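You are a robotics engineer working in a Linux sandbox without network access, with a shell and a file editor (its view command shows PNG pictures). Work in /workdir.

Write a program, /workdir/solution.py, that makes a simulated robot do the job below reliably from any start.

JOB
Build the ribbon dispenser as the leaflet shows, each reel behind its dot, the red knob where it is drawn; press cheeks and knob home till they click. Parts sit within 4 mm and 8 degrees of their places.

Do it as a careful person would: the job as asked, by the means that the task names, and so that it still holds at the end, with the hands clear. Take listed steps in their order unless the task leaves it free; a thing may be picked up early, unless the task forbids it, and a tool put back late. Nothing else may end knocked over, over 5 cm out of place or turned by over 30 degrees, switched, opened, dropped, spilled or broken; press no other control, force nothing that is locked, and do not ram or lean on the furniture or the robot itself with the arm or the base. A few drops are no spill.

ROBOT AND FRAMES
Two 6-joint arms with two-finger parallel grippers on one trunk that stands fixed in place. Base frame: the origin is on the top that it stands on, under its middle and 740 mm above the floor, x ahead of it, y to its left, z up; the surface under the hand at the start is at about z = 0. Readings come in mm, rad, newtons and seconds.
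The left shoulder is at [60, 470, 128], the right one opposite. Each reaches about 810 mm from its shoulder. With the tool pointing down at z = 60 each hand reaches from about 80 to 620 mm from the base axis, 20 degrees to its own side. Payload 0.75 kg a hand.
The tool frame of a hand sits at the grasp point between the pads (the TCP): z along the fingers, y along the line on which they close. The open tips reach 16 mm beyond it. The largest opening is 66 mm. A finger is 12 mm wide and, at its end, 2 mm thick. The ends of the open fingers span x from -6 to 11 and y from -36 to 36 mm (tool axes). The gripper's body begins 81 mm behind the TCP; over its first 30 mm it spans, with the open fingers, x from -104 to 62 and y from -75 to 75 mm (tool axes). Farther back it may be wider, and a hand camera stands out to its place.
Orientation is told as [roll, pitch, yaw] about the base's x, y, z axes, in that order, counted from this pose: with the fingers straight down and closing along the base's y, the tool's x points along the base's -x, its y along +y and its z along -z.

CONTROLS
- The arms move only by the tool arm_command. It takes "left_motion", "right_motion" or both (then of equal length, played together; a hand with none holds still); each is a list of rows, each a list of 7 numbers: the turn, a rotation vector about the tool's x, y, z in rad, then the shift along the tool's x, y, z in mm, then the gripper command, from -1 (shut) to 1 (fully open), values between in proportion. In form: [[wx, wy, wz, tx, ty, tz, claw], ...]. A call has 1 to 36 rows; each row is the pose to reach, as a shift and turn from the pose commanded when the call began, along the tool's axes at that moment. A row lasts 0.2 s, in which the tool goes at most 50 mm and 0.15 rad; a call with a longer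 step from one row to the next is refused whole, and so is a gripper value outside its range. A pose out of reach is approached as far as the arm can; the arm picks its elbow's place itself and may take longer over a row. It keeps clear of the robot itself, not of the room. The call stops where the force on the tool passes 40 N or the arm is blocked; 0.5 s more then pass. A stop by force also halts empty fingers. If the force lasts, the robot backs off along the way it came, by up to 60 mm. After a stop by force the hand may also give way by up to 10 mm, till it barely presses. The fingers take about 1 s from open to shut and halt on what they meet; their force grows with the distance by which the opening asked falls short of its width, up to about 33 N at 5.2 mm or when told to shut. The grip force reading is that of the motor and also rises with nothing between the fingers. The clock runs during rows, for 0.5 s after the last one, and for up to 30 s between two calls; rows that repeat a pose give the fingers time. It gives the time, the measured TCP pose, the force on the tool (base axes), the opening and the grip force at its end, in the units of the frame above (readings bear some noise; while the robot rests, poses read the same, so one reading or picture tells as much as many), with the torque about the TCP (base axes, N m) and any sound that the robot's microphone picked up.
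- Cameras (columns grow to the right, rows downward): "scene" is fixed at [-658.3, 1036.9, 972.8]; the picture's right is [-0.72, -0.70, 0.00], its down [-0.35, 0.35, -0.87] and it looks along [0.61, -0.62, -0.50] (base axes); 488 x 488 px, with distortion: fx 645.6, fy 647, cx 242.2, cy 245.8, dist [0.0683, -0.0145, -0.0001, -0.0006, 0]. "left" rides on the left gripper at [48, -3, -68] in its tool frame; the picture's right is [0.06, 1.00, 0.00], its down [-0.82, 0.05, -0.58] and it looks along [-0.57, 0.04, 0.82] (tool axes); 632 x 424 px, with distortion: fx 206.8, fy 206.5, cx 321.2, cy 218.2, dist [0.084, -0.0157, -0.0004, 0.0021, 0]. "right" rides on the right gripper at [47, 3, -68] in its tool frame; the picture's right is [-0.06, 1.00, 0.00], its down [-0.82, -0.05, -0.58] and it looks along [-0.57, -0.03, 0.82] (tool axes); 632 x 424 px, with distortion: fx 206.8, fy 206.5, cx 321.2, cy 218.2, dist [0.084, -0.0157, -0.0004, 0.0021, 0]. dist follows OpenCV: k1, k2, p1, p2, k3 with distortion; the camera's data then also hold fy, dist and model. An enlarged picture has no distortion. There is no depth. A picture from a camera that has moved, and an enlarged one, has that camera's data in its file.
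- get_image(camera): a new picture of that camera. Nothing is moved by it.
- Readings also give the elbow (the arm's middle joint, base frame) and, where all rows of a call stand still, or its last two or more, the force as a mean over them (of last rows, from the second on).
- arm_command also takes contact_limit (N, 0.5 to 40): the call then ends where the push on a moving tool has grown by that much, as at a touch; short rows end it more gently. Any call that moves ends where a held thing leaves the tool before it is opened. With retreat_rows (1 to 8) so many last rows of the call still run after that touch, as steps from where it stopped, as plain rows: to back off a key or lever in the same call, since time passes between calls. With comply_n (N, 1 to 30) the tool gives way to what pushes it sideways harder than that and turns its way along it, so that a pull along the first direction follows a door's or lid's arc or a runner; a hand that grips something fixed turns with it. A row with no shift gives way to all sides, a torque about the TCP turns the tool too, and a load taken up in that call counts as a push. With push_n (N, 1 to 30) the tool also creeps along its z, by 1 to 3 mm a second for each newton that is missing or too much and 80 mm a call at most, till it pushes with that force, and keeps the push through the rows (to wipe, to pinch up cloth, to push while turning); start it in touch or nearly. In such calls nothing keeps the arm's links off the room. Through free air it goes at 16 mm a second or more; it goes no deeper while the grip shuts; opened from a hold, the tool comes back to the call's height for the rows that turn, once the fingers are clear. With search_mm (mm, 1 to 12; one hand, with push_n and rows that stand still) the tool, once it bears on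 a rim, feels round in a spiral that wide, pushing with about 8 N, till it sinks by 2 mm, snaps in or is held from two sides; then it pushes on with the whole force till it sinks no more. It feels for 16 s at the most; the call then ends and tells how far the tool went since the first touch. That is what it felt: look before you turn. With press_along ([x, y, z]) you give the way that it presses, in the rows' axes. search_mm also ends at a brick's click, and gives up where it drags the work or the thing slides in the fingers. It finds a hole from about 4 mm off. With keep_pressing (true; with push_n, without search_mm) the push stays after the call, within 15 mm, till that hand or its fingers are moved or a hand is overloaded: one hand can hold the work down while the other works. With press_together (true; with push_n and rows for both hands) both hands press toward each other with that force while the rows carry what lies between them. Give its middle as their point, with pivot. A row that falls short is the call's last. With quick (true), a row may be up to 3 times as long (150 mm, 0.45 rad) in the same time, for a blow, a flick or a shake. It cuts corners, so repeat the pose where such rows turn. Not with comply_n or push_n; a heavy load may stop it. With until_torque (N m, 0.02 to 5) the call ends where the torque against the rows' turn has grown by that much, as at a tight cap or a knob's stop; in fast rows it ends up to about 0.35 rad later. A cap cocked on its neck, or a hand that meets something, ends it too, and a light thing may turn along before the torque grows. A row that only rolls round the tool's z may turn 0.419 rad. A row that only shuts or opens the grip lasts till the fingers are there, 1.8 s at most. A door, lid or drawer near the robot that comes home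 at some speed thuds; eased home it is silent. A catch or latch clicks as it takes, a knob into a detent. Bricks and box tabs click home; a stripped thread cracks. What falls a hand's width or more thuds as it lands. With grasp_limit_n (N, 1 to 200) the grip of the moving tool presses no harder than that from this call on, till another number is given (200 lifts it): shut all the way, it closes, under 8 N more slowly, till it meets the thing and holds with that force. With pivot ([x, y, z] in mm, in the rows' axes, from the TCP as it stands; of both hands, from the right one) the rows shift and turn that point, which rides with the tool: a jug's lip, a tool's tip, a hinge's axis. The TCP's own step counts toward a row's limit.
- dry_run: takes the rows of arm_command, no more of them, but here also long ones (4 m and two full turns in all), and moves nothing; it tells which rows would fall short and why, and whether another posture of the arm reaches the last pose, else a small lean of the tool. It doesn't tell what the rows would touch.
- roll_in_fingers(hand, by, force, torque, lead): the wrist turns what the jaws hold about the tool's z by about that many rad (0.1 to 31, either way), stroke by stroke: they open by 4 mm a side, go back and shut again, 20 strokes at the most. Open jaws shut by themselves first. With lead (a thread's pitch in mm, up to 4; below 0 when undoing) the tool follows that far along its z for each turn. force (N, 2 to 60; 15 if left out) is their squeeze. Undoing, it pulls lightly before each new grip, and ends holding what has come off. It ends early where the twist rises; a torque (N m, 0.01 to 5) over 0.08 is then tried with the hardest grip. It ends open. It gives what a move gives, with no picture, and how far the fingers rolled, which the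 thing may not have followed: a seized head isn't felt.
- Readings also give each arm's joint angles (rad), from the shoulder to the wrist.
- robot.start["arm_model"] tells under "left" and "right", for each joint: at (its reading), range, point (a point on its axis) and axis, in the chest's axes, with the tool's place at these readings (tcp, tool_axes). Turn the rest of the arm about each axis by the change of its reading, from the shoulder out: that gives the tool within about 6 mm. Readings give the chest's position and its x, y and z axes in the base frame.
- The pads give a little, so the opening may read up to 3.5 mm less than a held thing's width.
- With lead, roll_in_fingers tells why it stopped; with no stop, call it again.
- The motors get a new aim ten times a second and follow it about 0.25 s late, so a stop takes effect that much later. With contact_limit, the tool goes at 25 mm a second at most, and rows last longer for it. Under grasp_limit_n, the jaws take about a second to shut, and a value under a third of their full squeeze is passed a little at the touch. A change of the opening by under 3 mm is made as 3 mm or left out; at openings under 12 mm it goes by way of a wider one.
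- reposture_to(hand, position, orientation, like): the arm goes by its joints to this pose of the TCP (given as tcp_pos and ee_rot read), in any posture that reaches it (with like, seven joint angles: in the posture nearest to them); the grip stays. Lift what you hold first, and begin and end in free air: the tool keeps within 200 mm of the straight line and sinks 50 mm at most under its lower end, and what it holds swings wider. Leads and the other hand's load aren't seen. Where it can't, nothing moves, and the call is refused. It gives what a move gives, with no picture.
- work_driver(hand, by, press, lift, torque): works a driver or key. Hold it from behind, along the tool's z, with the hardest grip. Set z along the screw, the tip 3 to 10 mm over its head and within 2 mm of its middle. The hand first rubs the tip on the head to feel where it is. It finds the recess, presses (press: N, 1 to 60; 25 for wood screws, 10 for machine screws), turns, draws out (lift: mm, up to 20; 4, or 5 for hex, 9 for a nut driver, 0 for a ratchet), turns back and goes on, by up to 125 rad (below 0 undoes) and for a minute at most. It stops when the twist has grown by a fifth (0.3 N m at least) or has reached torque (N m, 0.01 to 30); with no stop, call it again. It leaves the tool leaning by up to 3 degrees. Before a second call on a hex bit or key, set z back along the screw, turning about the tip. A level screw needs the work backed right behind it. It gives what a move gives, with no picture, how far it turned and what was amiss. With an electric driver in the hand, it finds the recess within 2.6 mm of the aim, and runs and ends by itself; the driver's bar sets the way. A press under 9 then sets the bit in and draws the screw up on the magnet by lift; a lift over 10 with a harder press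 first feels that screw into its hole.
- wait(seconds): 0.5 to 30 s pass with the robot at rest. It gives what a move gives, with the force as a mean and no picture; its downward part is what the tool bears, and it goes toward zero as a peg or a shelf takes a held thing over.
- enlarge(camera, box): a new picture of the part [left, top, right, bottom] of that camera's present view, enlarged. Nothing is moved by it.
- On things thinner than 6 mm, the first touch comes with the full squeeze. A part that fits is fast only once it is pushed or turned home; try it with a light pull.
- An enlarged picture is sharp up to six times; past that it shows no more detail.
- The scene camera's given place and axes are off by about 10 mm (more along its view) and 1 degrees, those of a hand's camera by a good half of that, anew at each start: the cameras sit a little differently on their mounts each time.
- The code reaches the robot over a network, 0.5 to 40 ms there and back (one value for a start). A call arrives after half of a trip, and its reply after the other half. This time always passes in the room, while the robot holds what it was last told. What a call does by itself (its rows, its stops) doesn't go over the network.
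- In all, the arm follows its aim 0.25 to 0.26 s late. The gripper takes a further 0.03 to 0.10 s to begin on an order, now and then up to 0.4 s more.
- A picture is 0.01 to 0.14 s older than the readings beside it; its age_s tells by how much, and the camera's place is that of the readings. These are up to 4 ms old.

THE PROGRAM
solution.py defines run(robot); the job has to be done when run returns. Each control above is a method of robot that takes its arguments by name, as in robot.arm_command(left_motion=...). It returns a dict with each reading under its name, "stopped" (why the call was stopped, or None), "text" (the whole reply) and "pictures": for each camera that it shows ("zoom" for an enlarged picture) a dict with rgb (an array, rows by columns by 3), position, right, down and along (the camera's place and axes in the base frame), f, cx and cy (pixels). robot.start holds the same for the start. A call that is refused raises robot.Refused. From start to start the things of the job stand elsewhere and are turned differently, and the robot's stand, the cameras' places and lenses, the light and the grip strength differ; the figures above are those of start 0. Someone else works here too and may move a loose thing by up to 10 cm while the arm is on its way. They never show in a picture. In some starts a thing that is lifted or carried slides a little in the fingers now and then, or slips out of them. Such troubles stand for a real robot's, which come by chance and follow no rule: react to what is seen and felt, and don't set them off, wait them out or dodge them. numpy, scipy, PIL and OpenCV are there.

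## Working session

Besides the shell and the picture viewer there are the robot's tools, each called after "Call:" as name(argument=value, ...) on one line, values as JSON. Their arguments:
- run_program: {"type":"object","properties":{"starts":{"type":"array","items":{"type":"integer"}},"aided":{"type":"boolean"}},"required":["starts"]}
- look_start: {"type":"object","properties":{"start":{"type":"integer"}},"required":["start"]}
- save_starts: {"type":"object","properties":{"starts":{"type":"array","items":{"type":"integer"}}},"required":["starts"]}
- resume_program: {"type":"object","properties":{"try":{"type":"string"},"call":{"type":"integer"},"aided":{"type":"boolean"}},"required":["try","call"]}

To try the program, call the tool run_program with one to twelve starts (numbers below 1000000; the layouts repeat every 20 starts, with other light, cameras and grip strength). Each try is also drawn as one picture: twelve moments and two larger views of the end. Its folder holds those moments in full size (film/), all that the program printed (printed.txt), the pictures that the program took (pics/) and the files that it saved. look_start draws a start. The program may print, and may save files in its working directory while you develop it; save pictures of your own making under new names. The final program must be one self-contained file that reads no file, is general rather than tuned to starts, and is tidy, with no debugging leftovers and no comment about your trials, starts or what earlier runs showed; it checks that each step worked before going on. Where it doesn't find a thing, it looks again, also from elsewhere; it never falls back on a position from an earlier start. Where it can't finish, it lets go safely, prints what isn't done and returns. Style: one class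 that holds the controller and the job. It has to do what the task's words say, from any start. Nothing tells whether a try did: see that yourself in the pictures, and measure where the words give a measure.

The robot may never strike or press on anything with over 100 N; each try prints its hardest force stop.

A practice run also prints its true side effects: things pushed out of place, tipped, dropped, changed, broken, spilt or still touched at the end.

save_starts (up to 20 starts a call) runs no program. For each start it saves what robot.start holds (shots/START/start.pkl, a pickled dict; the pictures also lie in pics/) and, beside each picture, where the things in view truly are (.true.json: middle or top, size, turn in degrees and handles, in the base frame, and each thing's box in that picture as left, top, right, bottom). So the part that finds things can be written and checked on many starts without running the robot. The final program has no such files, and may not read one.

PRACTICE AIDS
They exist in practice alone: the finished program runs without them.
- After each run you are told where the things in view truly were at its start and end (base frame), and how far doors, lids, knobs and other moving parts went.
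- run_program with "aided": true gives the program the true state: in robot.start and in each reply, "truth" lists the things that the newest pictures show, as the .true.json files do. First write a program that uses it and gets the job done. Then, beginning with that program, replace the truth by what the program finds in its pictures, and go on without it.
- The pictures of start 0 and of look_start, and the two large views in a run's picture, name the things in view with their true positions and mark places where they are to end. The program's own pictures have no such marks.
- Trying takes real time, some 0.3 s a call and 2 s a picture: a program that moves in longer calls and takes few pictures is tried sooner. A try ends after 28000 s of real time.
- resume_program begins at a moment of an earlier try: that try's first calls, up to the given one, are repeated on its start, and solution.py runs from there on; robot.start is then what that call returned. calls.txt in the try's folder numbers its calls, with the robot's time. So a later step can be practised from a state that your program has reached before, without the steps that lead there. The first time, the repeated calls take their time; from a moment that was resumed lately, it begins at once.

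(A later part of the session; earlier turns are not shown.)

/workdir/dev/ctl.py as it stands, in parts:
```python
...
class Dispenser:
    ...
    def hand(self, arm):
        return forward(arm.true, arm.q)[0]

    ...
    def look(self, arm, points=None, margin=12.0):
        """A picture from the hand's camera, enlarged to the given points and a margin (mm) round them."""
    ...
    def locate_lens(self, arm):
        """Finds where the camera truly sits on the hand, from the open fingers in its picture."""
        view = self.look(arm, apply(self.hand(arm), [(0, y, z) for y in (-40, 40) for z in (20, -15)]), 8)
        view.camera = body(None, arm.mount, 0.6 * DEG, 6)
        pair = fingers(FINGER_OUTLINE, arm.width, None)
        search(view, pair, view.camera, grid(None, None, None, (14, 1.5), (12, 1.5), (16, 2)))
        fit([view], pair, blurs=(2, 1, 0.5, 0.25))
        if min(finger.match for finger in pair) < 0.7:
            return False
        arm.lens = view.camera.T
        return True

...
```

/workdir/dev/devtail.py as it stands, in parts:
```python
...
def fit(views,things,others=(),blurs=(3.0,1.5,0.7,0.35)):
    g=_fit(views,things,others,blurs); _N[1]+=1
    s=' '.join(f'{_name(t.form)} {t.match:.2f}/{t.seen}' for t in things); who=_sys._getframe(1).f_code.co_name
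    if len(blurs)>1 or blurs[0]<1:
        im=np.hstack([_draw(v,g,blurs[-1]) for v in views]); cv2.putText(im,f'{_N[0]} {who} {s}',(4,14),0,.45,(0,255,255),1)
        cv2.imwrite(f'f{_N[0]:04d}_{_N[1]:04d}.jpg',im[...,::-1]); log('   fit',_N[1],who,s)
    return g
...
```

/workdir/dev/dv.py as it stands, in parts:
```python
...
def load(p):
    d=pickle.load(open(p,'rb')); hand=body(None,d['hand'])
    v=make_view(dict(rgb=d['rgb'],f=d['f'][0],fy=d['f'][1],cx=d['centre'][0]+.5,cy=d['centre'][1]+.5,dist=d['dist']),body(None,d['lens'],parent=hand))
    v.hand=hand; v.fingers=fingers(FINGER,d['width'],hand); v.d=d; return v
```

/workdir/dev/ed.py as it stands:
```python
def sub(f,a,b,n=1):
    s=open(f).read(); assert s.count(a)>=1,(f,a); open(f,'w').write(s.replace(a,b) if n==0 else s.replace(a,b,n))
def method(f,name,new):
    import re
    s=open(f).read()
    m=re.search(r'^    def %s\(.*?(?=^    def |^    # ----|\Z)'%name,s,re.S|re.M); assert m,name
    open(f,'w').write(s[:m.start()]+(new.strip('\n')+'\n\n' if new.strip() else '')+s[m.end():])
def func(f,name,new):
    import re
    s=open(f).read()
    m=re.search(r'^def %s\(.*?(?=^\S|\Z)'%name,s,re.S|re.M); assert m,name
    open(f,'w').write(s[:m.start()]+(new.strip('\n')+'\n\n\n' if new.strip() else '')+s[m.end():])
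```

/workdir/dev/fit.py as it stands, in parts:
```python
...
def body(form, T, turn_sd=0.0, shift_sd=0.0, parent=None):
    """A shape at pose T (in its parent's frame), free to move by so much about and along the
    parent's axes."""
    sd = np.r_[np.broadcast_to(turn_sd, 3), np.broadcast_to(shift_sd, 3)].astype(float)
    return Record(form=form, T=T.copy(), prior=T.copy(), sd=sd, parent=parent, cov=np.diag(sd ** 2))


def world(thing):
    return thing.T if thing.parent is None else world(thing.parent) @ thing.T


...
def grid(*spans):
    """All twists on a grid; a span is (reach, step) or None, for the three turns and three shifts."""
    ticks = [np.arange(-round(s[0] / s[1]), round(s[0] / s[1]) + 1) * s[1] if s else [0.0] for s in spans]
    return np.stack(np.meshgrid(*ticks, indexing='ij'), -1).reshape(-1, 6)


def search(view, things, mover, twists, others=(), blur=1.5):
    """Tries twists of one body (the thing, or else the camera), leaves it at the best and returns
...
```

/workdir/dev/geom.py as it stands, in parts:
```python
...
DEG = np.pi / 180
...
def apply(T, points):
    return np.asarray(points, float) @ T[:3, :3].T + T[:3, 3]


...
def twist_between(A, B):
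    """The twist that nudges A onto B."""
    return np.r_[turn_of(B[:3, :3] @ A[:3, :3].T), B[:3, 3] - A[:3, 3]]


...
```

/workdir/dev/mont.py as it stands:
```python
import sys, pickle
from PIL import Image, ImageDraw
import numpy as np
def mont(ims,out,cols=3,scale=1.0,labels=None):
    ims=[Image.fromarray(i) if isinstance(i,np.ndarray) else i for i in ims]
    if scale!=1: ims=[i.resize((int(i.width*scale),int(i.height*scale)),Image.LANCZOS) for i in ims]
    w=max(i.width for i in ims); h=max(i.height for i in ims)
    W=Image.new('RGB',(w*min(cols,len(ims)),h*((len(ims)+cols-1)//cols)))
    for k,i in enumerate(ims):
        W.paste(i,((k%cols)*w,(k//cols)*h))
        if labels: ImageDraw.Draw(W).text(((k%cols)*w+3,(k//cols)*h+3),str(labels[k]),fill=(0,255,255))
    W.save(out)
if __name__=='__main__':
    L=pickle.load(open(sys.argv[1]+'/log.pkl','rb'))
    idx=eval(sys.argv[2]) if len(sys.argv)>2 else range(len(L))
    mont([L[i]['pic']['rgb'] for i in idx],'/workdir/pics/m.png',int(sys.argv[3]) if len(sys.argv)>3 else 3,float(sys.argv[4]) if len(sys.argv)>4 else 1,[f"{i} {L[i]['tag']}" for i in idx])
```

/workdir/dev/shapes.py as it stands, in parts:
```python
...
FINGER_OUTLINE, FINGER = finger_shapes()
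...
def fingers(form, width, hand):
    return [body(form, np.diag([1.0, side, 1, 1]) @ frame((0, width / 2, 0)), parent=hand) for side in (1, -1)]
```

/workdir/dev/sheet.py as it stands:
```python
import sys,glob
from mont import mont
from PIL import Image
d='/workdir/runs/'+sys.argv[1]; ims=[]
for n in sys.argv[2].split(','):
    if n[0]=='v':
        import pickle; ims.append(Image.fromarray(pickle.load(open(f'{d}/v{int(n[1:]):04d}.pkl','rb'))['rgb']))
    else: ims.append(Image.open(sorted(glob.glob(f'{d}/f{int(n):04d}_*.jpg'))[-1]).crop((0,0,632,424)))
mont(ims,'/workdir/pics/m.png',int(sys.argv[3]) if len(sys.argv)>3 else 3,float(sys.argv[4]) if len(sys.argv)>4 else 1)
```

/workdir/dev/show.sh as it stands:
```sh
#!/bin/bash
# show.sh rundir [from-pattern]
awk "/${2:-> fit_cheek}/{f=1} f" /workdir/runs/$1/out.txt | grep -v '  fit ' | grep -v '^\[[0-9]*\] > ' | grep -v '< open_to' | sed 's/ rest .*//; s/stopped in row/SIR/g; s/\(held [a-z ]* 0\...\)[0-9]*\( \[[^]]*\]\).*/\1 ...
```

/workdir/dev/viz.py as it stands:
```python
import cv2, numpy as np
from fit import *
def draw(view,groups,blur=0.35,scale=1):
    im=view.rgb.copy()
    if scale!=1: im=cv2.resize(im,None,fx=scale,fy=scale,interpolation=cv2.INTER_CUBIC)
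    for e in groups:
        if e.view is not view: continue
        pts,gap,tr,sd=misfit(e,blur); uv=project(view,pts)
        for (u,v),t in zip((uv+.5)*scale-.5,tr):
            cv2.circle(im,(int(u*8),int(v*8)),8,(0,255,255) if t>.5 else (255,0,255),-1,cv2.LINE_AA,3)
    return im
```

```bash
cd /workdir/dev && ./show.sh 022_start31 "> shift_base" 220 | head -60; ls ../runs/022_start31 | grep -v '^[fv][0-9]' | head -30
```

```text
[35] < sight_base right True (277.3,-37.7,0.4) z[ 0. -0. 1.] yaw -82.7
[37] < sight_base right True (278.6,-37.4,0.2) z[ 0.01 -0. 1. ] yaw -83.0
[39] < sight_base right True (278.5,-37.2,0.0) z[ 0.01 -0. 1. ] yaw -83.2
[41] < settle right 1.10 [-0.05 -0.18 0.14 0.84 -0.5 0.43]
[42] < sight_base right True (278.6,-37.3,0.0) z[ 0.01 -0. 1. ] yaw -83.2
[43] < settle right 1.14 [-0.29 0.03 -0.07 -0.08 -0.41 -1.01]
[48] < sight_base right True (278.1,-37.1,0.1) z[ 0.01 -0. 1. ] yaw -83.4
[50] < sight_base right True (277.8,-37.4,-0.1) z[ 0.01 -0. 1. ] yaw -83.4
[52] < sight_base right True (278.3,-37.1,0.2) z[ 0. -0. 1.] yaw -83.5
[56] < settle right 1.04 [-0.07 0.11 0.01 -0.03 0.02 -1.03]
[57] < sight_base right True (278.2,-37.2,0.0) z[ 0. -0. 1.] yaw -83.4
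[60] < settle right 0.85 [ 0.29 -0.09 0.1 0.03 0.76 -0.17]
[65] < sight_base right True (278.1,-36.8,0.0) z[ 0. -0. 1.] yaw -83.5
[67] < sight_base right True (278.0,-37.0,-0.0) z[ 0. -0. 1.] yaw -83.5
[69] < sight_base right True (278.3,-36.8,0.1) z[ 0. -0. 1.] yaw -83.5
[76] < settle right 1.77 [-0.02 0.04 0.11 -0.23 -0.74 1.59]
[77] < sight_base right True (278.1,-37.2,0.1) z[ 0. -0. 1.] yaw -83.5
[79] < settle right 1.42 [ 0.05 -0.08 -0.29 -0.09 0.36 1.34]
[84] < sight_base right True (278.2,-36.9,-0.1) z[ 0. -0. 1.] yaw -83.6
[86] < sight_base right True (278.1,-36.8,-0.1) z[ 0. -0. 1.] yaw -83.6
[88] < sight_base right True (278.3,-37.1,-0.1) z[ 0. -0. 1.] yaw -83.6
[90] < settle right 0.89 [-0.24 0.06 0.13 -0.05 -0.67 0.51]
[91] < sight_base right True (277.9,-36.9,0.1) z[ 0. -0. 1.] yaw -83.5
[92] < settle right 1.39 [-0.22 -0.11 0.12 -0.42 -1.28 0.17]
[97] < sight_base right True (277.9,-37.0,0.1) z[ 0. -0. 1.] yaw -83.6
[99] < sight_base right True (277.9,-37.0,0.2) z[ 0. -0. 1.] yaw -83.6
[101] < sight_base right True (278.0,-37.0,0.1) z[ 0. -0. 1.] yaw -83.6
[102] < settle right 0.43 [ 0.06 0.03 -0.1 -0.27 -0.25 0.19]
[103] < sight_base right True (277.8,-37.1,-0.1) z[ 0. -0. 1.] yaw -83.6
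[105] < settle right 0.86 [-0.26 0.21 0.01 -0.2 -0.74 -0.16]
[110] < sight_base right True (278.0,-36.9,0.0) z[ 0. -0. 1.] yaw -83.6
[112] < sight_base right True (277.7,-37.1,-0.1) z[ 0. -0. 1.] yaw -83.6
[114] < sight_base right True (278.0,-36.8,0.0) z[ 0. -0. 1.] yaw -83.6
[118] < settle right 0.86 [-0.08 0.11 -0. -0.76 0.05 -0.39]
[119] < sight_base right True (277.8,-37.1,-0.1) z[ 0. -0. 1.] yaw -83.6
[120] < settle right 1.44 [-0.25 0.09 -0. -0.71 -1.21 -0.18]
[124] !! shift_base the base could not be put in its place
[124] Traceback (most recent call last):
 File "solution.py", line 1924, in run
 try: exp(j)
 ~~~^^^
 File "solution.py", line 1902, in exp
 if j.off_station()>20: j.shift_base()
 ~~~~~~~~~~~~^^
 File "solution.py", line 1857, in g
 try: r=f(self,*a,**k)
 ~^^^^^^^^^^^^^
 File "solution.py", line 1256, in shift_base
 raise Setback('the base could not be put in its place')
<run_path>.Setback: the base could not be put in its place

calls.txt
film
film.png
out.txt
pics
play.pkl
printed.txt
solution.py
```

View /workdir/start0/pics/000_scene.png

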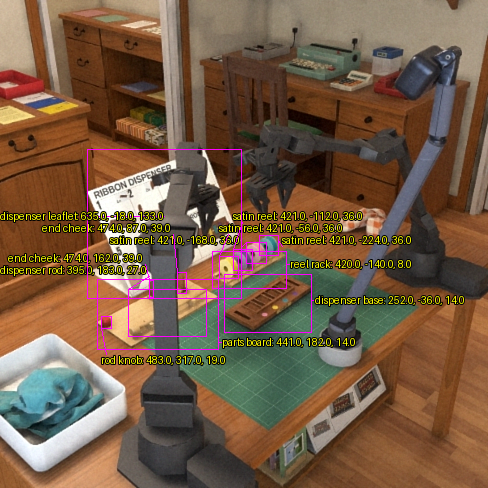

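```bash
cd /workdir/dev && grep 'open_to\|>>' ../runs/022_start31/out.txt | head -30; for r in 022_start12 022_start22; do echo $r; grep 'open_to\|>>\|!!' ../runs/$r/out.txt | head -12; done; grep -h 'open_to' ../runs/02[01]_start*/out.txt | grep '(0,)' | head -0; for d in ../runs/02[012]_start*; do echo $d $(grep -A30 '> carry_base' $d/out.txt | grep 'open_to' | head -1); done
```

```text
[44] < open_to right (0,) -> 0.0 grip 25.5
[45] < open_to right (66.0,) -> 66.0 grip 0.1
[47] < open_to right (66.0,) -> 66.0 grip 0.0
[61] < open_to right (0,) -> 0.0 grip 24.9
[62] < open_to right (66.0,) -> 65.7 grip 0.1
[64] < open_to right (66.0,) -> 65.7 grip 0.0
[80] < open_to right (0,) -> 0.0 grip 26.0
[81] < open_to right (66.0,) -> 66.0 grip 0.0
[83] < open_to right (66.0,) -> 66.0 grip 0.0
[93] < open_to right (0,) -> 0.0 grip 24.4
[94] < open_to right (66.0,) -> 65.7 grip 0.1
[96] < open_to right (66.0,) -> 65.7 grip 0.0
[106] < open_to right (0,) -> 0.0 grip 23.2
[107] < open_to right (66.0,) -> 65.7 grip 0.2
[109] < open_to right (66.0,) -> 65.7 grip 0.1
[121] < open_to right (0,) -> 0.0 grip 24.5
[122] < open_to right (66.0,) -> 66.0 grip 0.0
[124] < open_to right (66.0,) -> 66.0 grip 0.1
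022_start12
[55] < open_to left (0,) -> 54.0 grip 23.7
[62]    >> arm_command {} stopped in row 1 (left hand): the held thing left the tool; the commanded pose is now the measured one stopped in row 1 (left hand): the held thing left the tool; the commanded pose is now the measured one
[62]   !! settle left a part has slipped from the fingers
[62]   !! carry_base left  a part has slipped from the fingers
[62]   !! shift_base  a part has slipped from the fingers
022_start22
[59] < open_to left (0,) -> 53.8 grip 27.5
[62]    >> arm_command {} stopped in row 4 (left hand): the held thing left the tool; the commanded pose is now the measured one stopped in row 4 (left hand): the held thing left the tool; the commanded pose is now the measured one
[62]   !! settle left a part has slipped from the fingers
[62]   !! carry_base left  a part has slipped from the fingers
[62]   !! shift_base  a part has slipped from the fingers
../runs/020_start10 [38] < open_to right (0,) -> 53.8 grip 30.4
../runs/020_start13 [59] < open_to left (0,) -> 53.8 grip 28.4
../runs/021_start10 [43] < open_to right (0,) -> 53.8 grip 30.1
../runs/021_start11 [36] < open_to right (0,) -> 54.0 grip 25.8
../runs/021_start12 [58] < open_to left (0,) -> 54.0 grip 23.7
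../runs/021_start13 [36] < open_to right (0,) -> 53.8 grip 28.1
../runs/021_start2 [55] < open_to left (0,) -> 53.8 grip 32.8
../runs/021_start6 [41] < open_to right (0,) -> 53.8 grip 32.7
../runs/021_start7 [36] < open_to right (0,) -> 53.8 grip 33.0
../runs/021_start9 [52] < open_to right (0,) -> 53.9 grip 23.8
../runs/022_start11 [44] < open_to right (0,) -> 54.0 grip 25.7
../runs/022_start12 [55] < open_to left (0,) -> 54.0 grip 23.7
../runs/022_start13 [59] < open_to left (0,) -> 53.8 grip 27.7
../runs/022_start2 [59] < open_to left (0,) -> 53.8 grip 33.1
../runs/022_start22 [59] < open_to left (0,) -> 53.8 grip 27.5
../runs/022_start26 [40] < open_to right (0,) -> 54.0 grip 25.1
../runs/022_start31 [44] < open_to right (0,) -> 0.0 grip 25.5
../runs/022_start32 [54] < open_to left (0,) -> 53.8 grip 30.0
../runs/022_start33 [57] < open_to left (0,) -> 54.0 grip 22.9
../runs/022_start6 [46] < open_to right (0,) -> 53.8 grip 32.8
```

```bash
cd /workdir/dev && python3 sheet.py 022_start31 39,42,57 3
```

```text
(no output)
```

View /workdir/pics/m.png

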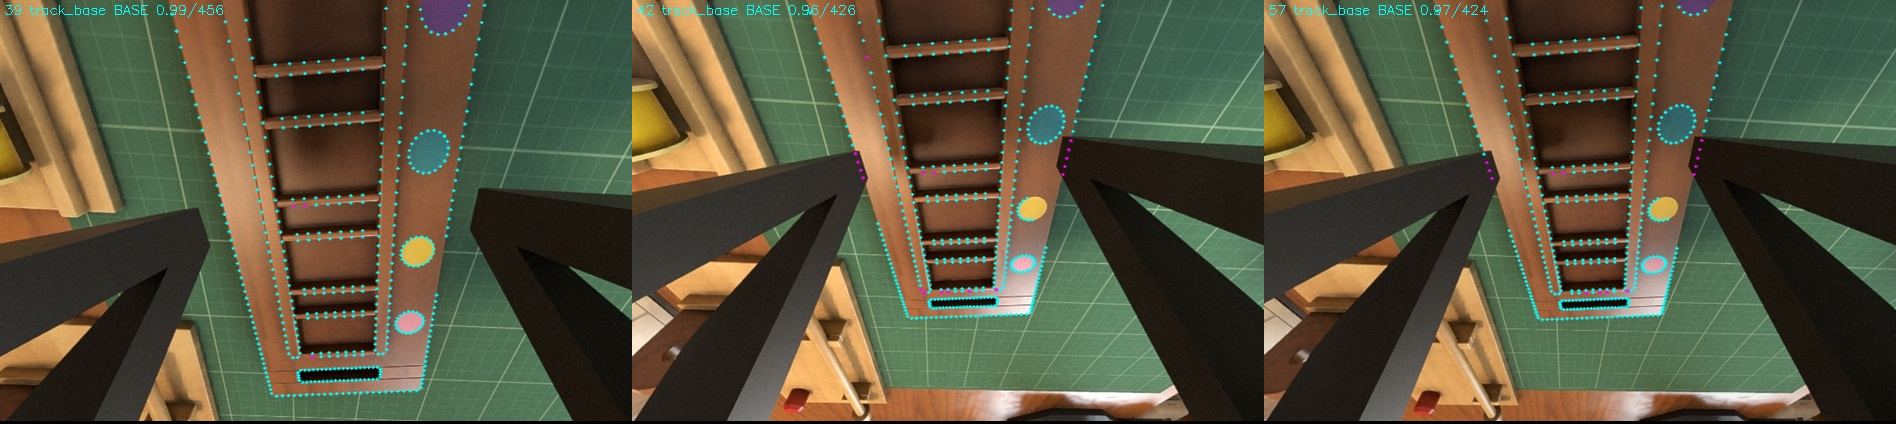

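```bash
cd /workdir/dev && grep -H 'locate_lens' ../runs/02[12]_start*/out.txt | grep '<\|FINGER' | sed 's#../runs/##; s#/out.txt##' | cut -c1-130 | grep -A0 -B1 '<' | grep -v '^--' | paste - - | sed 's/fit [0-9]* locate_lens//; s/FINGER_OUTLINE//g; s/  */ /g' | awk '{$6="";print}' | cut -c1-170
```

```text
021_start10:[4] 1.00/53 1.00/44 021_start10:[4] <  left True [-0.36 -0.24 -0.19 -8. 4.14 13.54]
021_start10:[6] 1.00/57 1.00/61 021_start10:[6] <  right True [ 0.06 0.17 -0.02 1.23 -2.52 2.72]
021_start11:[4] 1.00/61 0.98/60 021_start11:[4] <  left True [ 0.02 -0.14 -0.34 0.19 4.19 -6.7 ]
021_start11:[6] 0.98/61 1.00/61 021_start11:[6] <  right True [-0.13 0.19 0.17 10.59 1.3 -2.3 ]
021_start12:[4] 0.97/59 1.00/61 021_start12:[4] <  left True [-0.14 0.3 0.08 0.81 -1.13 -1.71]
021_start12:[6] 0.97/61 1.00/61 021_start12:[6] <  right True [ 0.11 0.39 0.34 3.88 0.03 -3.48]
021_start13:[4] 1.00/59 1.00/58 021_start13:[4] <  left True [ 0.01 -0.04 -0.16 1.02 1.07 3. ]
021_start13:[6] 0.98/60 1.00/61 021_start13:[6] <  right True [ 0.54 -0.09 0.02 0.17 -1.81 -3.76]
021_start2:[4] 1.00/61 1.00/57 021_start2:[4] <  left True [-0.26 -0.18 0.08 0.04 4.43 -1.41]
021_start2:[6] 1.00/61 1.00/60 021_start2:[6] <  right True [ 0.23 -0.24 -0.09 -1.06 2.84 -6.45]
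021_start6:[4] 1.00/61 1.00/60 021_start6:[4] <  left True [-0.14 0.26 -0.3 4.19 4.47 -5.33]
021_start6:[6] 1.00/61 1.00/61 021_start6:[6] <  right True [ 0.41 0.03 -0.01 5.04 -1.96 -7.2 ]
021_start7:[4] 1.00/49 1.00/50 021_start7:[4] <  left True [ -0.6 -0.12 0.16 -10.02 0.07 12.86]
021_start7:[6] 0.93/61 1.00/59 021_start7:[6] <  right True [ 0.01 -0.16 0.21 0.59 2.24 -1.82]
021_start9:[4] 1.00/57 1.00/58 021_start9:[4] <  left True [ 0.22 -0.24 -0.78 -3.05 0.01 2.27]
021_start9:[6] 0.95/60 1.00/61 021_start9:[6] <  right True [ 0.25 0.26 -0.19 2.73 -2.85 -3.58]
022_start11:[4] 1.00/61 0.98/60 022_start11:[4] <  left True [ 0.02 -0.14 -0.34 0.2 4.19 -6.7 ]
022_start11:[6] 0.98/61 1.00/61 022_start11:[6] <  right True [-0.13 0.18 0.16 10.6 1.29 -2.31]
022_start12:[4] 0.98/59 1.00/61 022_start12:[4] <  left True [-0.14 0.3 0.08 0.8 -1.15 -1.72]
022_start12:[6] 0.92/61 1.00/61 022_start12:[6] <  right True [ 0.12 0.4 0.36 3.86 0.06 -3.48]
022_start13:[4] 1.00/59 1.00/58 022_start13:[4] <  left True [ 0.01 -0.03 -0.16 1.03 1.07 2.97]
022_start13:[6] 1.00/60 1.00/61 022_start13:[6] <  right True [ 0.54 -0.08 0.02 0.17 -1.8 -3.76]
022_start2:[4] 1.00/61 1.00/57 022_start2:[4] <  left True [-0.24 -0.18 0.08 0.04 4.41 -1.44]
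022_start2:[6] 1.00/61 1.00/60 022_start2:[6] <  right True [ 0.23 -0.23 -0.09 -1.07 2.85 -6.46]
022_start22:[4] 0.96/47 1.00/47 022_start22:[4] <  left True [ -0.23 0.05 -0.11 -16.07 0.99 13.36]
022_start22:[6] 0.98/61 1.00/61 022_start22:[6] <  right True [ 0.48 0.19 -0.14 7.45 -2.6 -2.62]
022_start26:[4] 1.00/53 1.00/51 022_start26:[4] <  left True [-0.4 -0.62 -0.49 -5.3 1.33 10.45]
022_start26:[6] 1.00/59 1.00/59 022_start26:[6] <  right True [-0.38 0.09 0.47 0.48 -0.88 2.28]
022_start31:[4] 1.00/57 1.00/54 022_start31:[4] <  left True [-0.09 -0.29 -0.63 -4.57 1.76 5.19]
022_start31:[6] 0.36/61 0.67/54 022_start31:[6] <  right False [0. 0. 0. 0. 0. 0.]
022_start31:[8] 0.34/56 0.96/51 022_start31:[8] <  right False [0. 0. 0. 0. 0. 0.]
022_start31:[10] 0.88/49 0.31/61 022_start31:[10] <  right False [0. 0. 0. 0. 0. 0.]
022_start31:[13] 0.39/57 0.98/53 022_start31:[13] <  right False [0. 0. 0. 0. 0. 0.]
022_start32:[4] 1.00/61 1.00/59 022_start32:[4] <  left True [-0.15 0.21 -0.42 8.15 1.96 3.74]
022_start32:[6] 0.98/45 1.00/57 022_start32:[6] <  right True [ 0.05 0.21 0.32 -5.39 -5.92 11.95]
022_start33:[4] 1.00/57 1.00/57 022_start33:[4] <  left True [-0.09 -0.15 -0.43 -1.14 0.4 4.93]
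022_start33:[6] 1.00/61 1.00/59 022_start33:[6] <  right True [ 0.12 0.18 0.06 -0.84 2.31 -4.62]
022_start6:[4] 1.00/61 1.00/60 022_start6:[4] <  left True [-0.14 0.25 -0.3 4.2 4.48 -5.32]
022_start6:[6] 1.00/61 1.00/61 022_start6:[6] <  right True [ 0.4 0.05 -0.02 5.02 -1.99 -7.22]
```

```bash
cd /workdir/dev && cat dv.py && python3 sheet.py 022_start31 6,8,10,13 2
```

```text
import sys; sys.path.insert(0,'/workdir/dev')
import pickle,glob,json,time
from ctl import *
from mont import mont
from viz import draw
np.set_printoptions(precision=2,suppress=True,linewidth=220)
def load(p):
    d=pickle.load(open(p,'rb')); hand=body(None,d['hand'])
    v=make_view(dict(rgb=d['rgb'],f=d['f'][0],fy=d['f'][1],cx=d['centre'][0]+.5,cy=d['centre'][1]+.5,dist=d['dist']),body(None,d['lens'],parent=hand))
    v.hand=hand; v.fingers=fingers(FINGER,d['width'],hand); v.d=d; return v
```

View /workdir/pics/m.png

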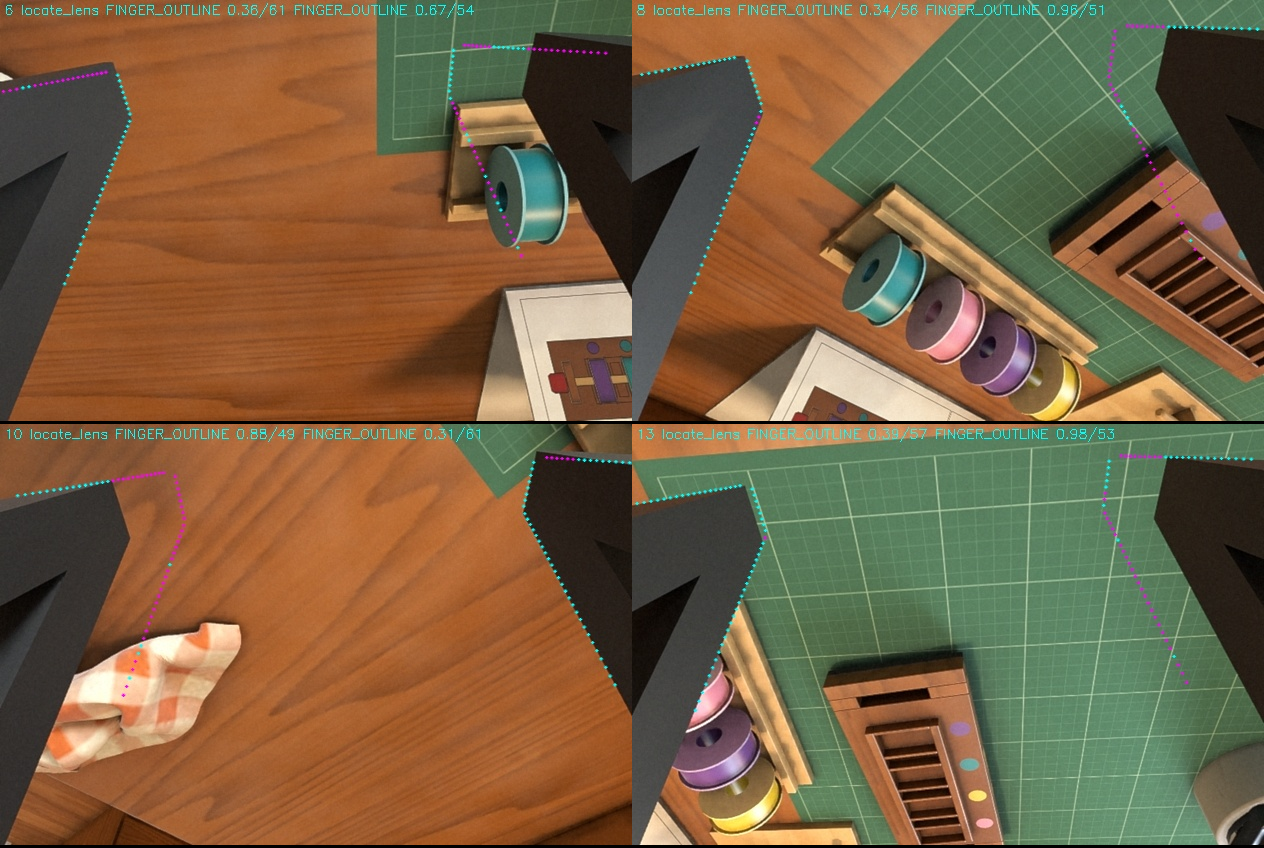

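```bash
cd /workdir/dev && cat > t29.py <<'E'
from dv import *
import re
out=[]
for d in sorted(glob.glob('/workdir/runs/02[12]_start*')):
    for n in (4,6,8):
        try: v=load(f'{d}/v{n:04d}.pkl')
        except Exception: continue
        if v.d['who']!='locate_lens': continue
        t=time.time()
        mount=v.d['lens']
        v.camera=body(None,np.eye(4),0.6*DEG,(6,6,12),parent=body(None,mount))
        pair=fingers(FINGER_OUTLINE,v.d['width'],None)
        s=search(v,pair,v.camera,grid(None,None,None,(14,1.5),(14,1.5),(40,2.5)))
        fit([v],pair,blurs=(2,1,.5,.25))
        print(d[-11:],n,round(s,2),[round(p.match,2) for p in pair],[p.seen for p in pair],twist_between(np.eye(4),v.camera.T)*[57.3,57.3,57.3,1,1,1],round(time.time()-t,1))
E
python3 t29.py
```

```text
021_start10 4 0.55 [1.0, 1.0] [53, 44] [-0.26  0.38  0.04  3.67 -1.03 15.82] 0.3
021_start10 6 0.64 [1.0, 1.0] [57, 61] [ 0.17 -0.05 -0.06 -2.59 -2.44  1.6 ] 0.3
021_start11 4 0.61 [1.0, 0.98] [61, 60] [-0.14  0.17 -0.3   4.18  3.9  -5.46] 0.3
021_start11 6 0.63 [0.98, 1.0] [61, 61] [ 0.2  -0.    0.2   0.65 -7.39 -8.01] 0.3
021_start12 4 0.66 [0.98, 1.0] [59, 61] [ 0.29  0.08  0.16 -1.08  0.27 -1.9 ] 0.3
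021_start12 6 0.62 [0.97, 1.0] [61, 61] [ 0.39 -0.3   0.2  -0.2  -1.17 -5.07] 0.3
021_start13 4 0.68 [1.0, 1.0] [59, 58] [-0.04  0.08 -0.14  1.13 -2.51  1.9 ] 0.3
021_start13 6 0.63 [0.98, 1.0] [60, 61] [-0.12 -0.45 -0.29 -1.82  2.11 -3.12] 0.3
/021_start2 4 0.63 [1.0, 1.0] [61, 57] [-0.2   0.15  0.21  4.42  0.99 -1.03] 0.3
/021_start2 6 0.62 [1.0, 1.0] [61, 60] [-0.25 -0.12 -0.2   2.89  4.44 -4.77] 0.3
/021_start6 4 0.66 [1.0, 1.0] [61, 60] [ 0.25  0.31 -0.16  4.7  -0.14 -6.62] 0.3
/021_start6 6 0.64 [1.0, 1.0] [61, 61] [ 0.01 -0.34 -0.24 -2.25  0.11 -8.72] 0.3
/021_start7 4 0.55 [1.0, 1.0] [49, 50] [-0.16  0.4   0.47 -0.52  0.77 16.29] 0.3
/021_start7 6 0.65 [0.93, 1.0] [61, 59] [-0.17 -0.12  0.18  2.2   0.46 -1.91] 0.3
/021_start9 4 0.62 [1.0, 1.0] [57, 58] [-0.23  0.26 -0.78 -0.17  1.19  3.61] 0.3
/021_start9 6 0.64 [0.95, 1.0] [60, 61] [ 0.24 -0.11 -0.31 -3.01 -0.03 -4.41] 0.3
022_start11 4 0.61 [1.0, 0.98] [61, 60] [-0.14  0.17 -0.3   4.19  3.9  -5.46] 0.3
022_start11 6 0.63 [0.98, 1.0] [61, 61] [ 0.2   0.    0.2   0.64 -7.39 -8.03] 0.3
022_start12 4 0.67 [0.98, 1.0] [59, 61] [ 0.3   0.08  0.15 -1.1   0.27 -1.91] 0.3
022_start12 6 0.62 [0.92, 1.0] [61, 61] [ 0.39 -0.32  0.21 -0.17 -1.15 -5.07] 0.3
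022_start13 4 0.68 [1.0, 1.0] [59, 58] [-0.03  0.08 -0.14  1.13 -2.5   1.88] 0.3
022_start13 6 0.63 [1.0, 1.0] [60, 61] [-0.12 -0.45 -0.29 -1.81  2.11 -3.11] 0.3
/022_start2 4 0.63 [1.0, 1.0] [61, 57] [-0.19  0.14  0.2   4.41  1.01 -1.06] 0.3
/022_start2 6 0.62 [1.0, 1.0] [61, 60] [-0.25 -0.13 -0.2   2.9   4.45 -4.78] 0.3
022_start22 4 0.48 [0.96, 1.0] [47, 47] [ 0.05  0.25  0.05  0.01  5.52 20.19] 0.3
022_start22 6 0.6 [0.98, 1.0] [61, 61] [ 0.16 -0.32 -0.4  -3.03 -4.46 -6.34] 0.3
022_start26 4 0.56 [1.0, 1.0] [53, 51] [-0.64  0.57 -0.2   1.01 -1.62 11.65] 0.3
022_start26 6 0.6 [1.0, 1.0] [59, 59] [ 0.11  0.04  0.6  -0.91 -1.66  1.62] 0.3
022_start31 4 0.57 [1.0, 1.0] [57, 54] [-0.3   0.42 -0.47  1.49  0.84  6.93] 0.3
022_start31 6 0.43 [0.98, 1.0] [43, 49] [-0.71 -0.53  0.09 -1.42  7.74 19.75] 0.3
022_start31 8 0.45 [1.0, 0.98] [43, 49] [-0.72 -0.49  0.12 -1.5   7.72 19.76] 0.3
022_start32 4 0.66 [1.0, 1.0] [61, 59] [ 0.2   0.37 -0.25  2.44 -8.71 -1.57] 0.3
022_start32 6 0.56 [0.98, 1.0] [45, 57] [ 0.21 -0.22  0.22 -5.61 -2.2  13.08] 0.3
022_start33 4 0.63 [1.0, 1.0] [57, 57] [-0.14  0.31 -0.3   0.33 -1.88  4.7 ] 0.3
022_start33 6 0.63 [1.0, 1.0] [61, 59] [ 0.17 -0.14 -0.03  2.35  3.23 -3.38] 0.3
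/022_start6 4 0.66 [1.0, 1.0] [61, 60] [ 0.24  0.3  -0.16  4.71 -0.15 -6.62] 0.3
/022_start6 6 0.65 [1.0, 1.0] [61, 61] [ 0.03 -0.32 -0.25 -2.28  0.13 -8.73] 0.3
```

```bash
cd /workdir/dev && python3 - <<'E'
from ed import *
method('ctl.py','locate_lens','''
    def locate_lens(self, arm):
        """Finds where the camera truly sits on the hand, from the open fingers in its picture."""
        for _ in range(2):
            view = self.look(arm, apply(self.hand(arm), [(0, y, z) for y in (-40, 40) for z in (20, -15)]), 8)
            view.camera = body(None, np.eye(4), 0.6 * DEG, (6, 6, 12), parent=body(None, arm.mount))
            pair = fingers(FINGER_OUTLINE, arm.width, None)
            search(view, pair, view.camera, grid(None, None, None, (15, 1.5), (15, 1.5), (40, 2.5)))
            fit([view], pair, blurs=(2, 1, 0.5, 0.25))
            if min(finger.match for finger in pair) < 0.7:
                return False
            arm.lens = world(view.camera)
            if min(finger.seen for finger in pair) > 54:
                break
        return True
''')
E
for s in 2 9 11 12 13 10 7 6; do echo == $s; grep -B7 -A4 '\] after' ../runs/021_start$s/out.txt | grep 'after\|settle\|seat \|held' | sed 's/  */ /g; s/\(held [a-z ]* 0\...\)[0-9]*/\1/' | cut -c1-130; done
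```

```text
== 2
[240] held pink reel 0.95 [ 0.04 -0. 0.04 -0.03 -0. 0.01]
[242] held pink reel 0.94 [ 0.09 0. -0.02 0.03 -0.02 -0.08]
[249] < settle right 2.56 [-0.49 0.18 -0.15 0.2 -2.33 -0.85]
[250] after [ 0.28 0.08 -0.17 -0.23 1.29 1.21] [-0.5 0.9 1. ]
[271] held yellow reel 0.91 [ 0.03 0.01 0.09 0. -0.03 0.15]
[273] held yellow reel 0.92 [ 0.06 0.01 0.02 0.01 -0.01 -0.07]
[280] < settle right 1.03 [-0.22 0.06 0.06 0.54 -0.71 0.47]
[281] after [-0.11 0.11 -0.18 -0.13 0.73 0.41] [ 0.4 -0.1 3.6]
[302] held teal reel 0.91 [ 0.11 0. 0.09 -0.01 -0.03 0.15]
[304] held teal reel 0.93 [ 0.02 0.01 0.02 0. -0.01 0.07]
[310] < settle right 0.27 [ 0.1 0.13 -0.09 -0.15 0.07 0.07]
[311] after [ 0.02 0.77 -0.04 -2.84 0.98 8.21] [-0.1 -2. 10.9]
== 9
[241] held pink reel 0.93 [ 0.1 -0. 0.08 -0.04 -0.05 -0.12]
[243] held pink reel 0.91 [ 0.01 0. 0.03 0.03 -0.01 0.04]
[247] < settle right 0.94 [ 0.14 -0.04 0.09 -0.79 0.07 -0.48]
[248] after [ 0.34 0.7 0.11 -2.72 0.88 8.4 ] [-0.9 -1.2 12.4]
== 11
[218] held pink reel 0.93 [ 0.12 0. 0.05 -0.11 -0.04 0.22]
[220] held pink reel 0.93 [ 0.02 0. -0.1 0.14 0.01 -0.09]
[227] < settle right 3.12 [-0.2 0.21 -0.16 0.87 -1.44 2.6 ]
[228] after [ 0.01 0.21 -0.33 -0.1 1.63 4.21] [-0.1 1. 0.2]
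[248] held yellow reel 0.92 [ 0.07 -0. 0.02 0.03 0. -0.09]
[250] held yellow reel 0.94 [-0.08 0. -0.04 0.17 0.04 -0.15]
[257] < settle right 2.12 [ 0.4 -0.23 0.03 1.33 1.18 -1.06]
[258] after [ 0.69 0.85 0.23 -2.11 1.57 8.57] [ 0.3 -2.4 7.4]
== 12
[188] held pink reel 0.93 [-0.45 0. -0.01 0.2 0.02 4.21]
[190] held pink reel 0.92 [-0.1 0. -0.01 0.02 0.05 0.04]
[196] < settle right 0.83 [ 0.16 -0.01 -0.01 0.01 0.7 -0.41]
[197] after [ 0.28 0.74 0.07 -1.78 0.54 8.71] [-0.4 -1.2 8.4]
== 13
[183] held pink reel 0.93 [ 0.01 0.01 0.06 -0.07 -0.01 0.08]
[185] held pink reel 0.94 [ 0.01 0. 0.03 0.08 -0.02 -0.03]
[192] < settle right 1.05 [ 0.1 -0.06 0.05 0.05 1.02 -0.21]
[193] after [ 0.16 0.55 0.3 -0.45 -0.1 0.27] [-0.6 1.9 3.9]
[213] held yellow reel 0.91 [-0.07 0. 0.02 0.05 0.01 -0.07]
[215] held yellow reel 0.9 [-0. -0. -0.06 0.01 -0. 0. ]
[221] < settle right 0.79 [-0.1 0.1 0.04 0.12 0.17 -0.75]
[222] after [ 0. 0.13 0.06 -0.29 -0.05 0.33] [0.3 1.8 3.8]
[243] held teal reel 0.92 [0. 0.01 0. 0.07 0. 0.15]
[245] held teal reel 0.92 [ 0.03 0.01 -0.01 -0.01 -0.01 0.05]
[250] < settle right 0.31 [ 0.03 -0. -0.04 0.26 0.16 0.02]
[251] after [ 0.22 0.32 -0.03 -1.06 0.77 0.58] [ 0. -0.5 -0.4]
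[271] held purple reel 0.92 [ 0.05 0. 0.07 0.03 -0.01 -0.02]
[273] held purple reel 0.92 [ 0.01 0. 0.01 0. -0.01 0.03]
[278] < settle right 0.55 [-0.02 0.07 0.01 0.24 -0.34 -0.36]
[279] after [ 0.25 0.56 -0.02 -0.67 0.22 1.07] [0.2 0.7 0.2]
== 10
== 7
== 6
```

```bash
cd /workdir/runs && for d in $(ls -d 0*_start*); do [ -f $d/out.txt ] || continue; n=$(grep -c 'open_to.*(0,)' $d/out.txt); l=$(grep -n '>>.*left the tool' $d/out.txt | head -3 | cut -d: -f1); for k in $l; do g=$(head -$k $d/out.txt | grep -c 'open_to.*(0,)'); echo "$d grips=$n at grip#$g $(head -$k $d/out.txt | grep 'open_to.*(0,)' | tail -1 | cut -c1-50) | $(sed -n ${k}p $d/out.txt | cut -c1-60) | $(sed -n $((k+1))p $d/out.txt | cut -c1-40)"; done; done; grep -h 'held ' */out.txt | awk '{ok=0; s=$0; sub(/.*\[/,"",s); sub(/\].*/,"",s); n=split(s,a," "); if (n==6 && (a[4]>2||a[4]<-2||a[6]>2.5||a[6]<-2.5)) c++} END {print c, NR}'
```

```text
012_start4 grips=2 at grip#2 [76] < open_to left (0,) -> 9.2 grip 33.3 | [79]    >> arm_command {} stopped in row 19 (left hand): the | [79]   !! fetch pink cheek the left arm 
014_start0 grips=2 at grip#2 [75] < open_to left (0,) -> 48.7 grip 32.4 | [94]    >> arm_command {} stopped in row 1 (left hand): the  | [95]    fit 44 fit_base BASE 0.87/322
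015_start8 grips=3 at grip#1 [31] < open_to right (0,) -> 53.7 grip 33.3 | [32]    >> arm_command {} stopped in row 7 (right hand): the | [34] < settle right 1.52 [ 0.21  0.08  0
015_start8 grips=3 at grip#2 [45] < open_to right (0,) -> 53.7 grip 32.9 | [48]    >> arm_command {} stopped in row 5 (right hand): the | [52] < settle right 1.58 [-0.02 -0.08  0
016_start3 grips=1 at grip#1 [34] < open_to right (0,) -> 53.9 grip 23.9 | [36]    >> arm_command {} stopped in row 6 (right hand): the | [36]   !! settle right a part has slippe
021_start10 grips=3 at grip#1 [43] < open_to right (0,) -> 53.8 grip 30.1 | [45]    >> arm_command {} stopped in row 31 (right hand): th | [45]   !! carry_base right  a part has s
021_start12 grips=5 at grip#1 [58] < open_to left (0,) -> 54.0 grip 23.7 | [63]    >> arm_command {} stopped in row 4 (left hand): the  | [63]   !! settle left a part has slipped
022_start12 grips=1 at grip#1 [55] < open_to left (0,) -> 54.0 grip 23.7 | [62]    >> arm_command {} stopped in row 1 (left hand): the  | [62]   !! settle left a part has slipped
022_start22 grips=1 at grip#1 [59] < open_to left (0,) -> 53.8 grip 27.5 | [62]    >> arm_command {} stopped in row 4 (left hand): the  | [62]   !! settle left a part has slipped
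28 702
```

```bash
cd /workdir/dev && ./show.sh 021_start13 "> fit_rod" 170 | grep -v 'resight\|settle\|sight_base\|held rod' | head -110
```

```text
[290] plan rod True 1.48 left 22 (378.1,257.0,38.0) z[ 0. -0.34 -0.94] yaw 90.1 (248.3,92.5,57.5) z[ 0. -0.34 -0.94] yaw 89.5
[315] rod 241.0 [-0.06 0.1 0.35 -2.1 -1.42 -0.09] [-1.2 0.1 -0.4]
[317] base 0.71 114 [ 0.06 0.05 -0.11 -0.16 0.23 0.07]
[319] rod 232.0 [-0.12 0.11 0.19 -0.98 -0.01 -1.52] [ 0.1 -0.1 -0.6]
[321] base 0.67 114 [ 0.05 0.03 -0.01 0.11 0.06 0.12]
[323] rod 223.0 [-0.07 0.01 0.22 1.24 0.89 0.78] [-0.1 1.3 -0.4]
[325] base 0.65 113 [ 0.03 0.02 -0.03 -0.02 0.15 0.06]
[327] rod 207.0 [ 0.1 -0.03 0.21 -0.52 0.08 0.3 ] [-0.8 0.9 -0.9]
[329] base 0.63 113 [ 0.03 0.02 -0.02 0.11 0.02 0.02]
[331] rod 191.0 [ 0.17 0.15 0.2 -1.1 -0.21 -0.92] [ 0.3 0.2 -0.6]
[332] base 0.61 113 [ 0.01 0.01 -0.02 -0. 0.02 0.13]
[334] rod 175.0 [-0.16 -0.37 -0.14 -0.29 0.63 -0.12] [ 0.2 1.2 -0.4]
[335] base 0.64 113 [ 0.01 0.02 0. -0.05 0.06 -0.02]
[337] rod 159.0 [-0.09 -0.32 -0.08 1.16 0.16 -0.34] [ 0.1 0. -1.1]
[338] base 0.7 113 [ 0.02 0.01 -0.02 0.04 0.12 0.1 ]
[340] rod 143.0 [ 0.07 -0.11 -0.02 0.13 0.11 -0.07] [ 0.2 0.2 -0.8]
[341] base 0.71 109 [ 0.03 -0.01 -0.13 0.04 -0.1 0.11]
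[343] rod 127.0 [ 0.07 0.05 0.12 -0.69 -0.36 0.47] [-0.9 0.7 0.7]
[344] base 0.73 113 [-0.02 -0. 0.2 0. 0.01 0.09]
[346] rod 111.0 [-0.26 0.25 -0.09 -0.76 0.32 -1.23] [ 0.2 0.9 -1.2]
[347] base 0.65 113 [ 0.01 -0. -0. -0.03 0.11 0.08]
[349] rod 95.0 [-0.2 -0.1 -0.01 -0.32 0.12 -0.3 ] [ 0.5 1.8 -1.1]
[350] base 0.71 113 [ 0. 0.01 -0.06 -0.05 0.07 0.06]
[351] tip 0.64 7 [26.28 2.84 49.05] [26.29 2.88 47.92]
[352] rod 79.0 [-0.09 0.08 0.04 -0.01 0.09 -0.53] [ 0.1 0.3 -1. ]
[353] base 0.64 113 [-0.05 -0.01 0.25 0.11 -0.52 -0.08]
[354] tip 0.64 32 [42.97 2.59 48.07] [42.12 2.62 46.6 ]
[355] rod 63.0 [ 0.08 0.24 0.1 1.07 0.04 -0. ] [ 1.7 -0.4 -1.7]
[356] base 0.61 114 [-0.19 0.06 0.22 -0.03 -0.27 0.22]
[357] tip 0.77 26 [59.38 2.74 48.01] [59.37 2.79 46.12]
[358] rod 47.0 [ 0.11 0.32 0.02 -2.52 0.03 -1.35] [ 1.3 0. -1.3]
[359] base 0.6 113 [-0.11 0.05 0.22 0.09 -0.38 0.06]
[360] tip 0.83 25 [72.04 2.36 47.91] [72.03 2.43 45.39]
[361] rod 38.0 [ 0.1 0.23 0.08 -0.01 0.01 0.35] [ 0.3 0.7 -0.3]
[362] base 0.56 107 [ 0.06 0.02 -0.72 -0.11 0.78 -0.27]
[363] tip 0.72 42 [83.79 2.85 50.86] [83.27 2.92 47.28]
[364] rod 29.0 [-0.26 -0.05 -0.06 0.35 0.1 -0.51] [ 1. 0.8 -0.9]
[365] base 0.57 98 [-0.16 -0.1 -1.23 -0.24 -5.5 0.34]
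[366] tip 0.62 57 [95.51 2.85 46.51] [92.68 2.31 46.84]
[367] rod 20.0 [-0.12 0.04 -0.12 -0.46 0.76 -0.72] [0.6 1.6 0.2]
[368] base 0.43 106 [-0.25 -0.08 0. 0.64 5.77 0.62]
[369] tip 0.8 50 [101.47 2.73 47.83] [100.89 2.87 44.82]
[370] rod 11.0 [ 0.08 0.3 0.09 -0.57 -0.03 -0.02] [ 0.4 0.1 -1.2]
[371] base 0.49 114 [-0.24 0.05 0.23 -0.74 -0.06 0.08]
[372] tip 0.84 45 [109.58 2.48 47.82] [109.56 2.63 45.18]
[373] rod 2.0 [ 0.06 -0.13 0.05 0.16 -0.1 -0.1 ] [ 0.5 -0.2 -0.8]
[374] base 0.56 117 [-0.3 0.02 0.98 0.1 -0.18 0.18]
[375] tip 0.9 47 [119.2 2.67 48.82] [119.19 2.77 46.08]
[376] rod 0 [-0.15 0.22 -0.04 -1.04 -0.21 -0.47] [ 0.5 2.2 -0.4]
[377] base 0.7 94 [-0.1 -0.16 0.32 0.58 0.14 0.28]
[378] tip 0.9 48 [121. 1.55 48.25] [120.27 1.57 45.87]
[385] seat pink cheek 0.83 0.83 [-0.02 0.21 0.3 -0.55 0.04 -0.04]
[385] seat purple cheek 0.87 0.87 [-1.14 -0.01 -0.86 1.54 -0.23 -1.03]
[385] seat pink reel 0.95 0.95 [ 0. -0.35 0.25 -0.5 -0.59 1.18]
[385] seat yellow reel 0.83 0.92 [ 0.01 -0.55 -0.14 -1. -1.06 1.66]
[385] seat teal reel 0.96 0.96 [ 0.01 -0.55 -0.15 -2.07 -1.19 1.72]
[385] seat purple reel 0.91 0.91 [ 0.02 -0.41 -0.04 -1.84 -1.21 1.37]
[385] seat rod 0.24 0.81 [ 0. -0.32 0.03 -0. -1.11 0.21]
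[385] STATE ['knob']
[388] plan knob False 4.23 left 24 (458.9,224.6,30.9) z[ 0.02 0.01 -1. ] yaw 180.0 (325.0,40.0,23.0) z[ 0. 0. -1.] yaw 180.0
[402] held knob 0.86 [-0.02 -0.24 -0. -0.56 0.01 0.2 ]
[404] held knob 0.83 [-0. -0.1 -0. -0.03 0. -0.02]
[409] plan knob True 1.23 right 24 (325.0,31.8,19.3) z[-0.2 0.54 -0.82] yaw 110.0 (246.8,-152.9,56.7) z[ 0.01 0.82 -0.57] yaw -90.3
[423] held knob 0.91 [ 0.14 -0.34 0.1 -0.29 -0.06 -0.37]
[428] held knob 0.86 [ 0.06 -0.18 0.04 0. -0.02 -0.03]
[431] seat rod 0.87 0.87 [ 0.01 0.7 0.23 -0.34 -1.01 -0.51]
[441] held knob 0.84 [ 0.05 -0.24 0.03 -0.09 -0.02 0. ]
[448] knob 4 [ 0. -0.1 -0.09 4.99 0.66 -0.52] [-0.3 -3.3 -0.6] [-0.18 0.28 0.02 -1.84 0.7 -1.67] [-0.9 3.7 -0.6]
[449] knob 8 [ 0.1 -0.03 -0.11 4.49 0.9 -0.29] [-2.5 -8. 0.3] [-0.19 0.45 -0.03 -2.06 0.82 -1.46] [-0.3 8.8 -0.2]
[450] knob 12 [ 0.02 0.02 -0.02 4.48 0.85 -0.07] [ -2.1 -13.1 -0.1] [-0.18 0.33 0.08 -1.95 1.2 -1.27] [-1.4 12.5 -0.7]
[451] knob 16 [-0.1 0.41 0.19 2.35 -0.13 1.7 ] [-1.1 -9.6 0.1] [-0.17 0.16 0.2 -1.04 1.6 -0.88] [-0.8 14.8 -1.6]
[452] >> arm_command {} None heard: snap
[452] knob 20 [0.22 0.46 0.22 1.95 0.03 1.42] [ -0.1 -14.4 -2.9] [-0.17 -0.07 0.19 -0.43 1.77 -0.69] [-0.6 18.6 -0.9]
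[455] held knob 0.89 [-0.01 -0.43 -0.01 0.33 -0.05 -0.84]
[455] knob end [-0.02 0.95 0.31 1.82 -0.08 1.61]
[464] seat pink cheek 0.84 0.84 [-0.32 0.11 -0.43 0.19 0.61 -2.81]
[464] seat purple cheek 0.83 0.83 [-0.93 0.26 0.69 -0.31 -0.73 -0.06]
[464] seat pink reel 0.94 0.94 [ 0. -0.28 0.23 -0.37 -0.68 1.02]
[464] seat yellow reel 0.86 0.93 [ 0.01 -0.47 -0.24 -0.86 -1.19 1.47]
[464] seat teal reel 0.95 0.95 [ 0. -0.55 -0.13 -1.95 -1.32 1.53]
[464] seat purple reel 0.93 0.93 [ 0.01 -0.32 0.04 -1.58 -1.34 0.99]
[464] seat rod 0.26 0.88 [ 0. -0.36 -0.15 -0. -0.5 0.47]
[464] seat knob 0.71 0.71 [-0. 0.21 0.02 0.26 -0.46 0.23]
[464] Traceback (most recent call last):
 File "solution.py", line 1889, in run
 try: j.build()
 ~~~~~~~^^
 File "solution.py", line 1789, in build
 self.next_step()
 ~~~~~~~~~~~~~~^^
 File "solution.py", line 1879, in _next
 return _ns(self)
 File "solution.py", line 1778, in next_step
 self.fit_rod(part) if part.form is ROD else self.fit_knob(part)
 ~~~~~~~~~~~~~^^^^^^
 File "solution.py", line 1848, in g
 try: r=f(self,*a,**k)
 ~^^^^^^^^^^^^^
 File "solution.py", line 1723, in fit_knob
 raise RuntimeError('knob')
RuntimeError: knob
```

```bash
cd /workdir/dev && python3 sheet.py 021_start13 v316,v318,v342,v345,v362,v363,v365,v366,v377 3; python3 - <<'E'
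import pickle
for n in (316,318,342,345,362,363,365,366,377):
    d=pickle.load(open(f'/workdir/runs/021_start13/v{n:04d}.pkl','rb')); print(n,d['who'],d['arm'])
E
```

```text
316 watch right
318 check_held left
342 check_held left
345 check_held left
362 watch right
363 check_held left
365 watch right
366 check_held left
377 watch right
```

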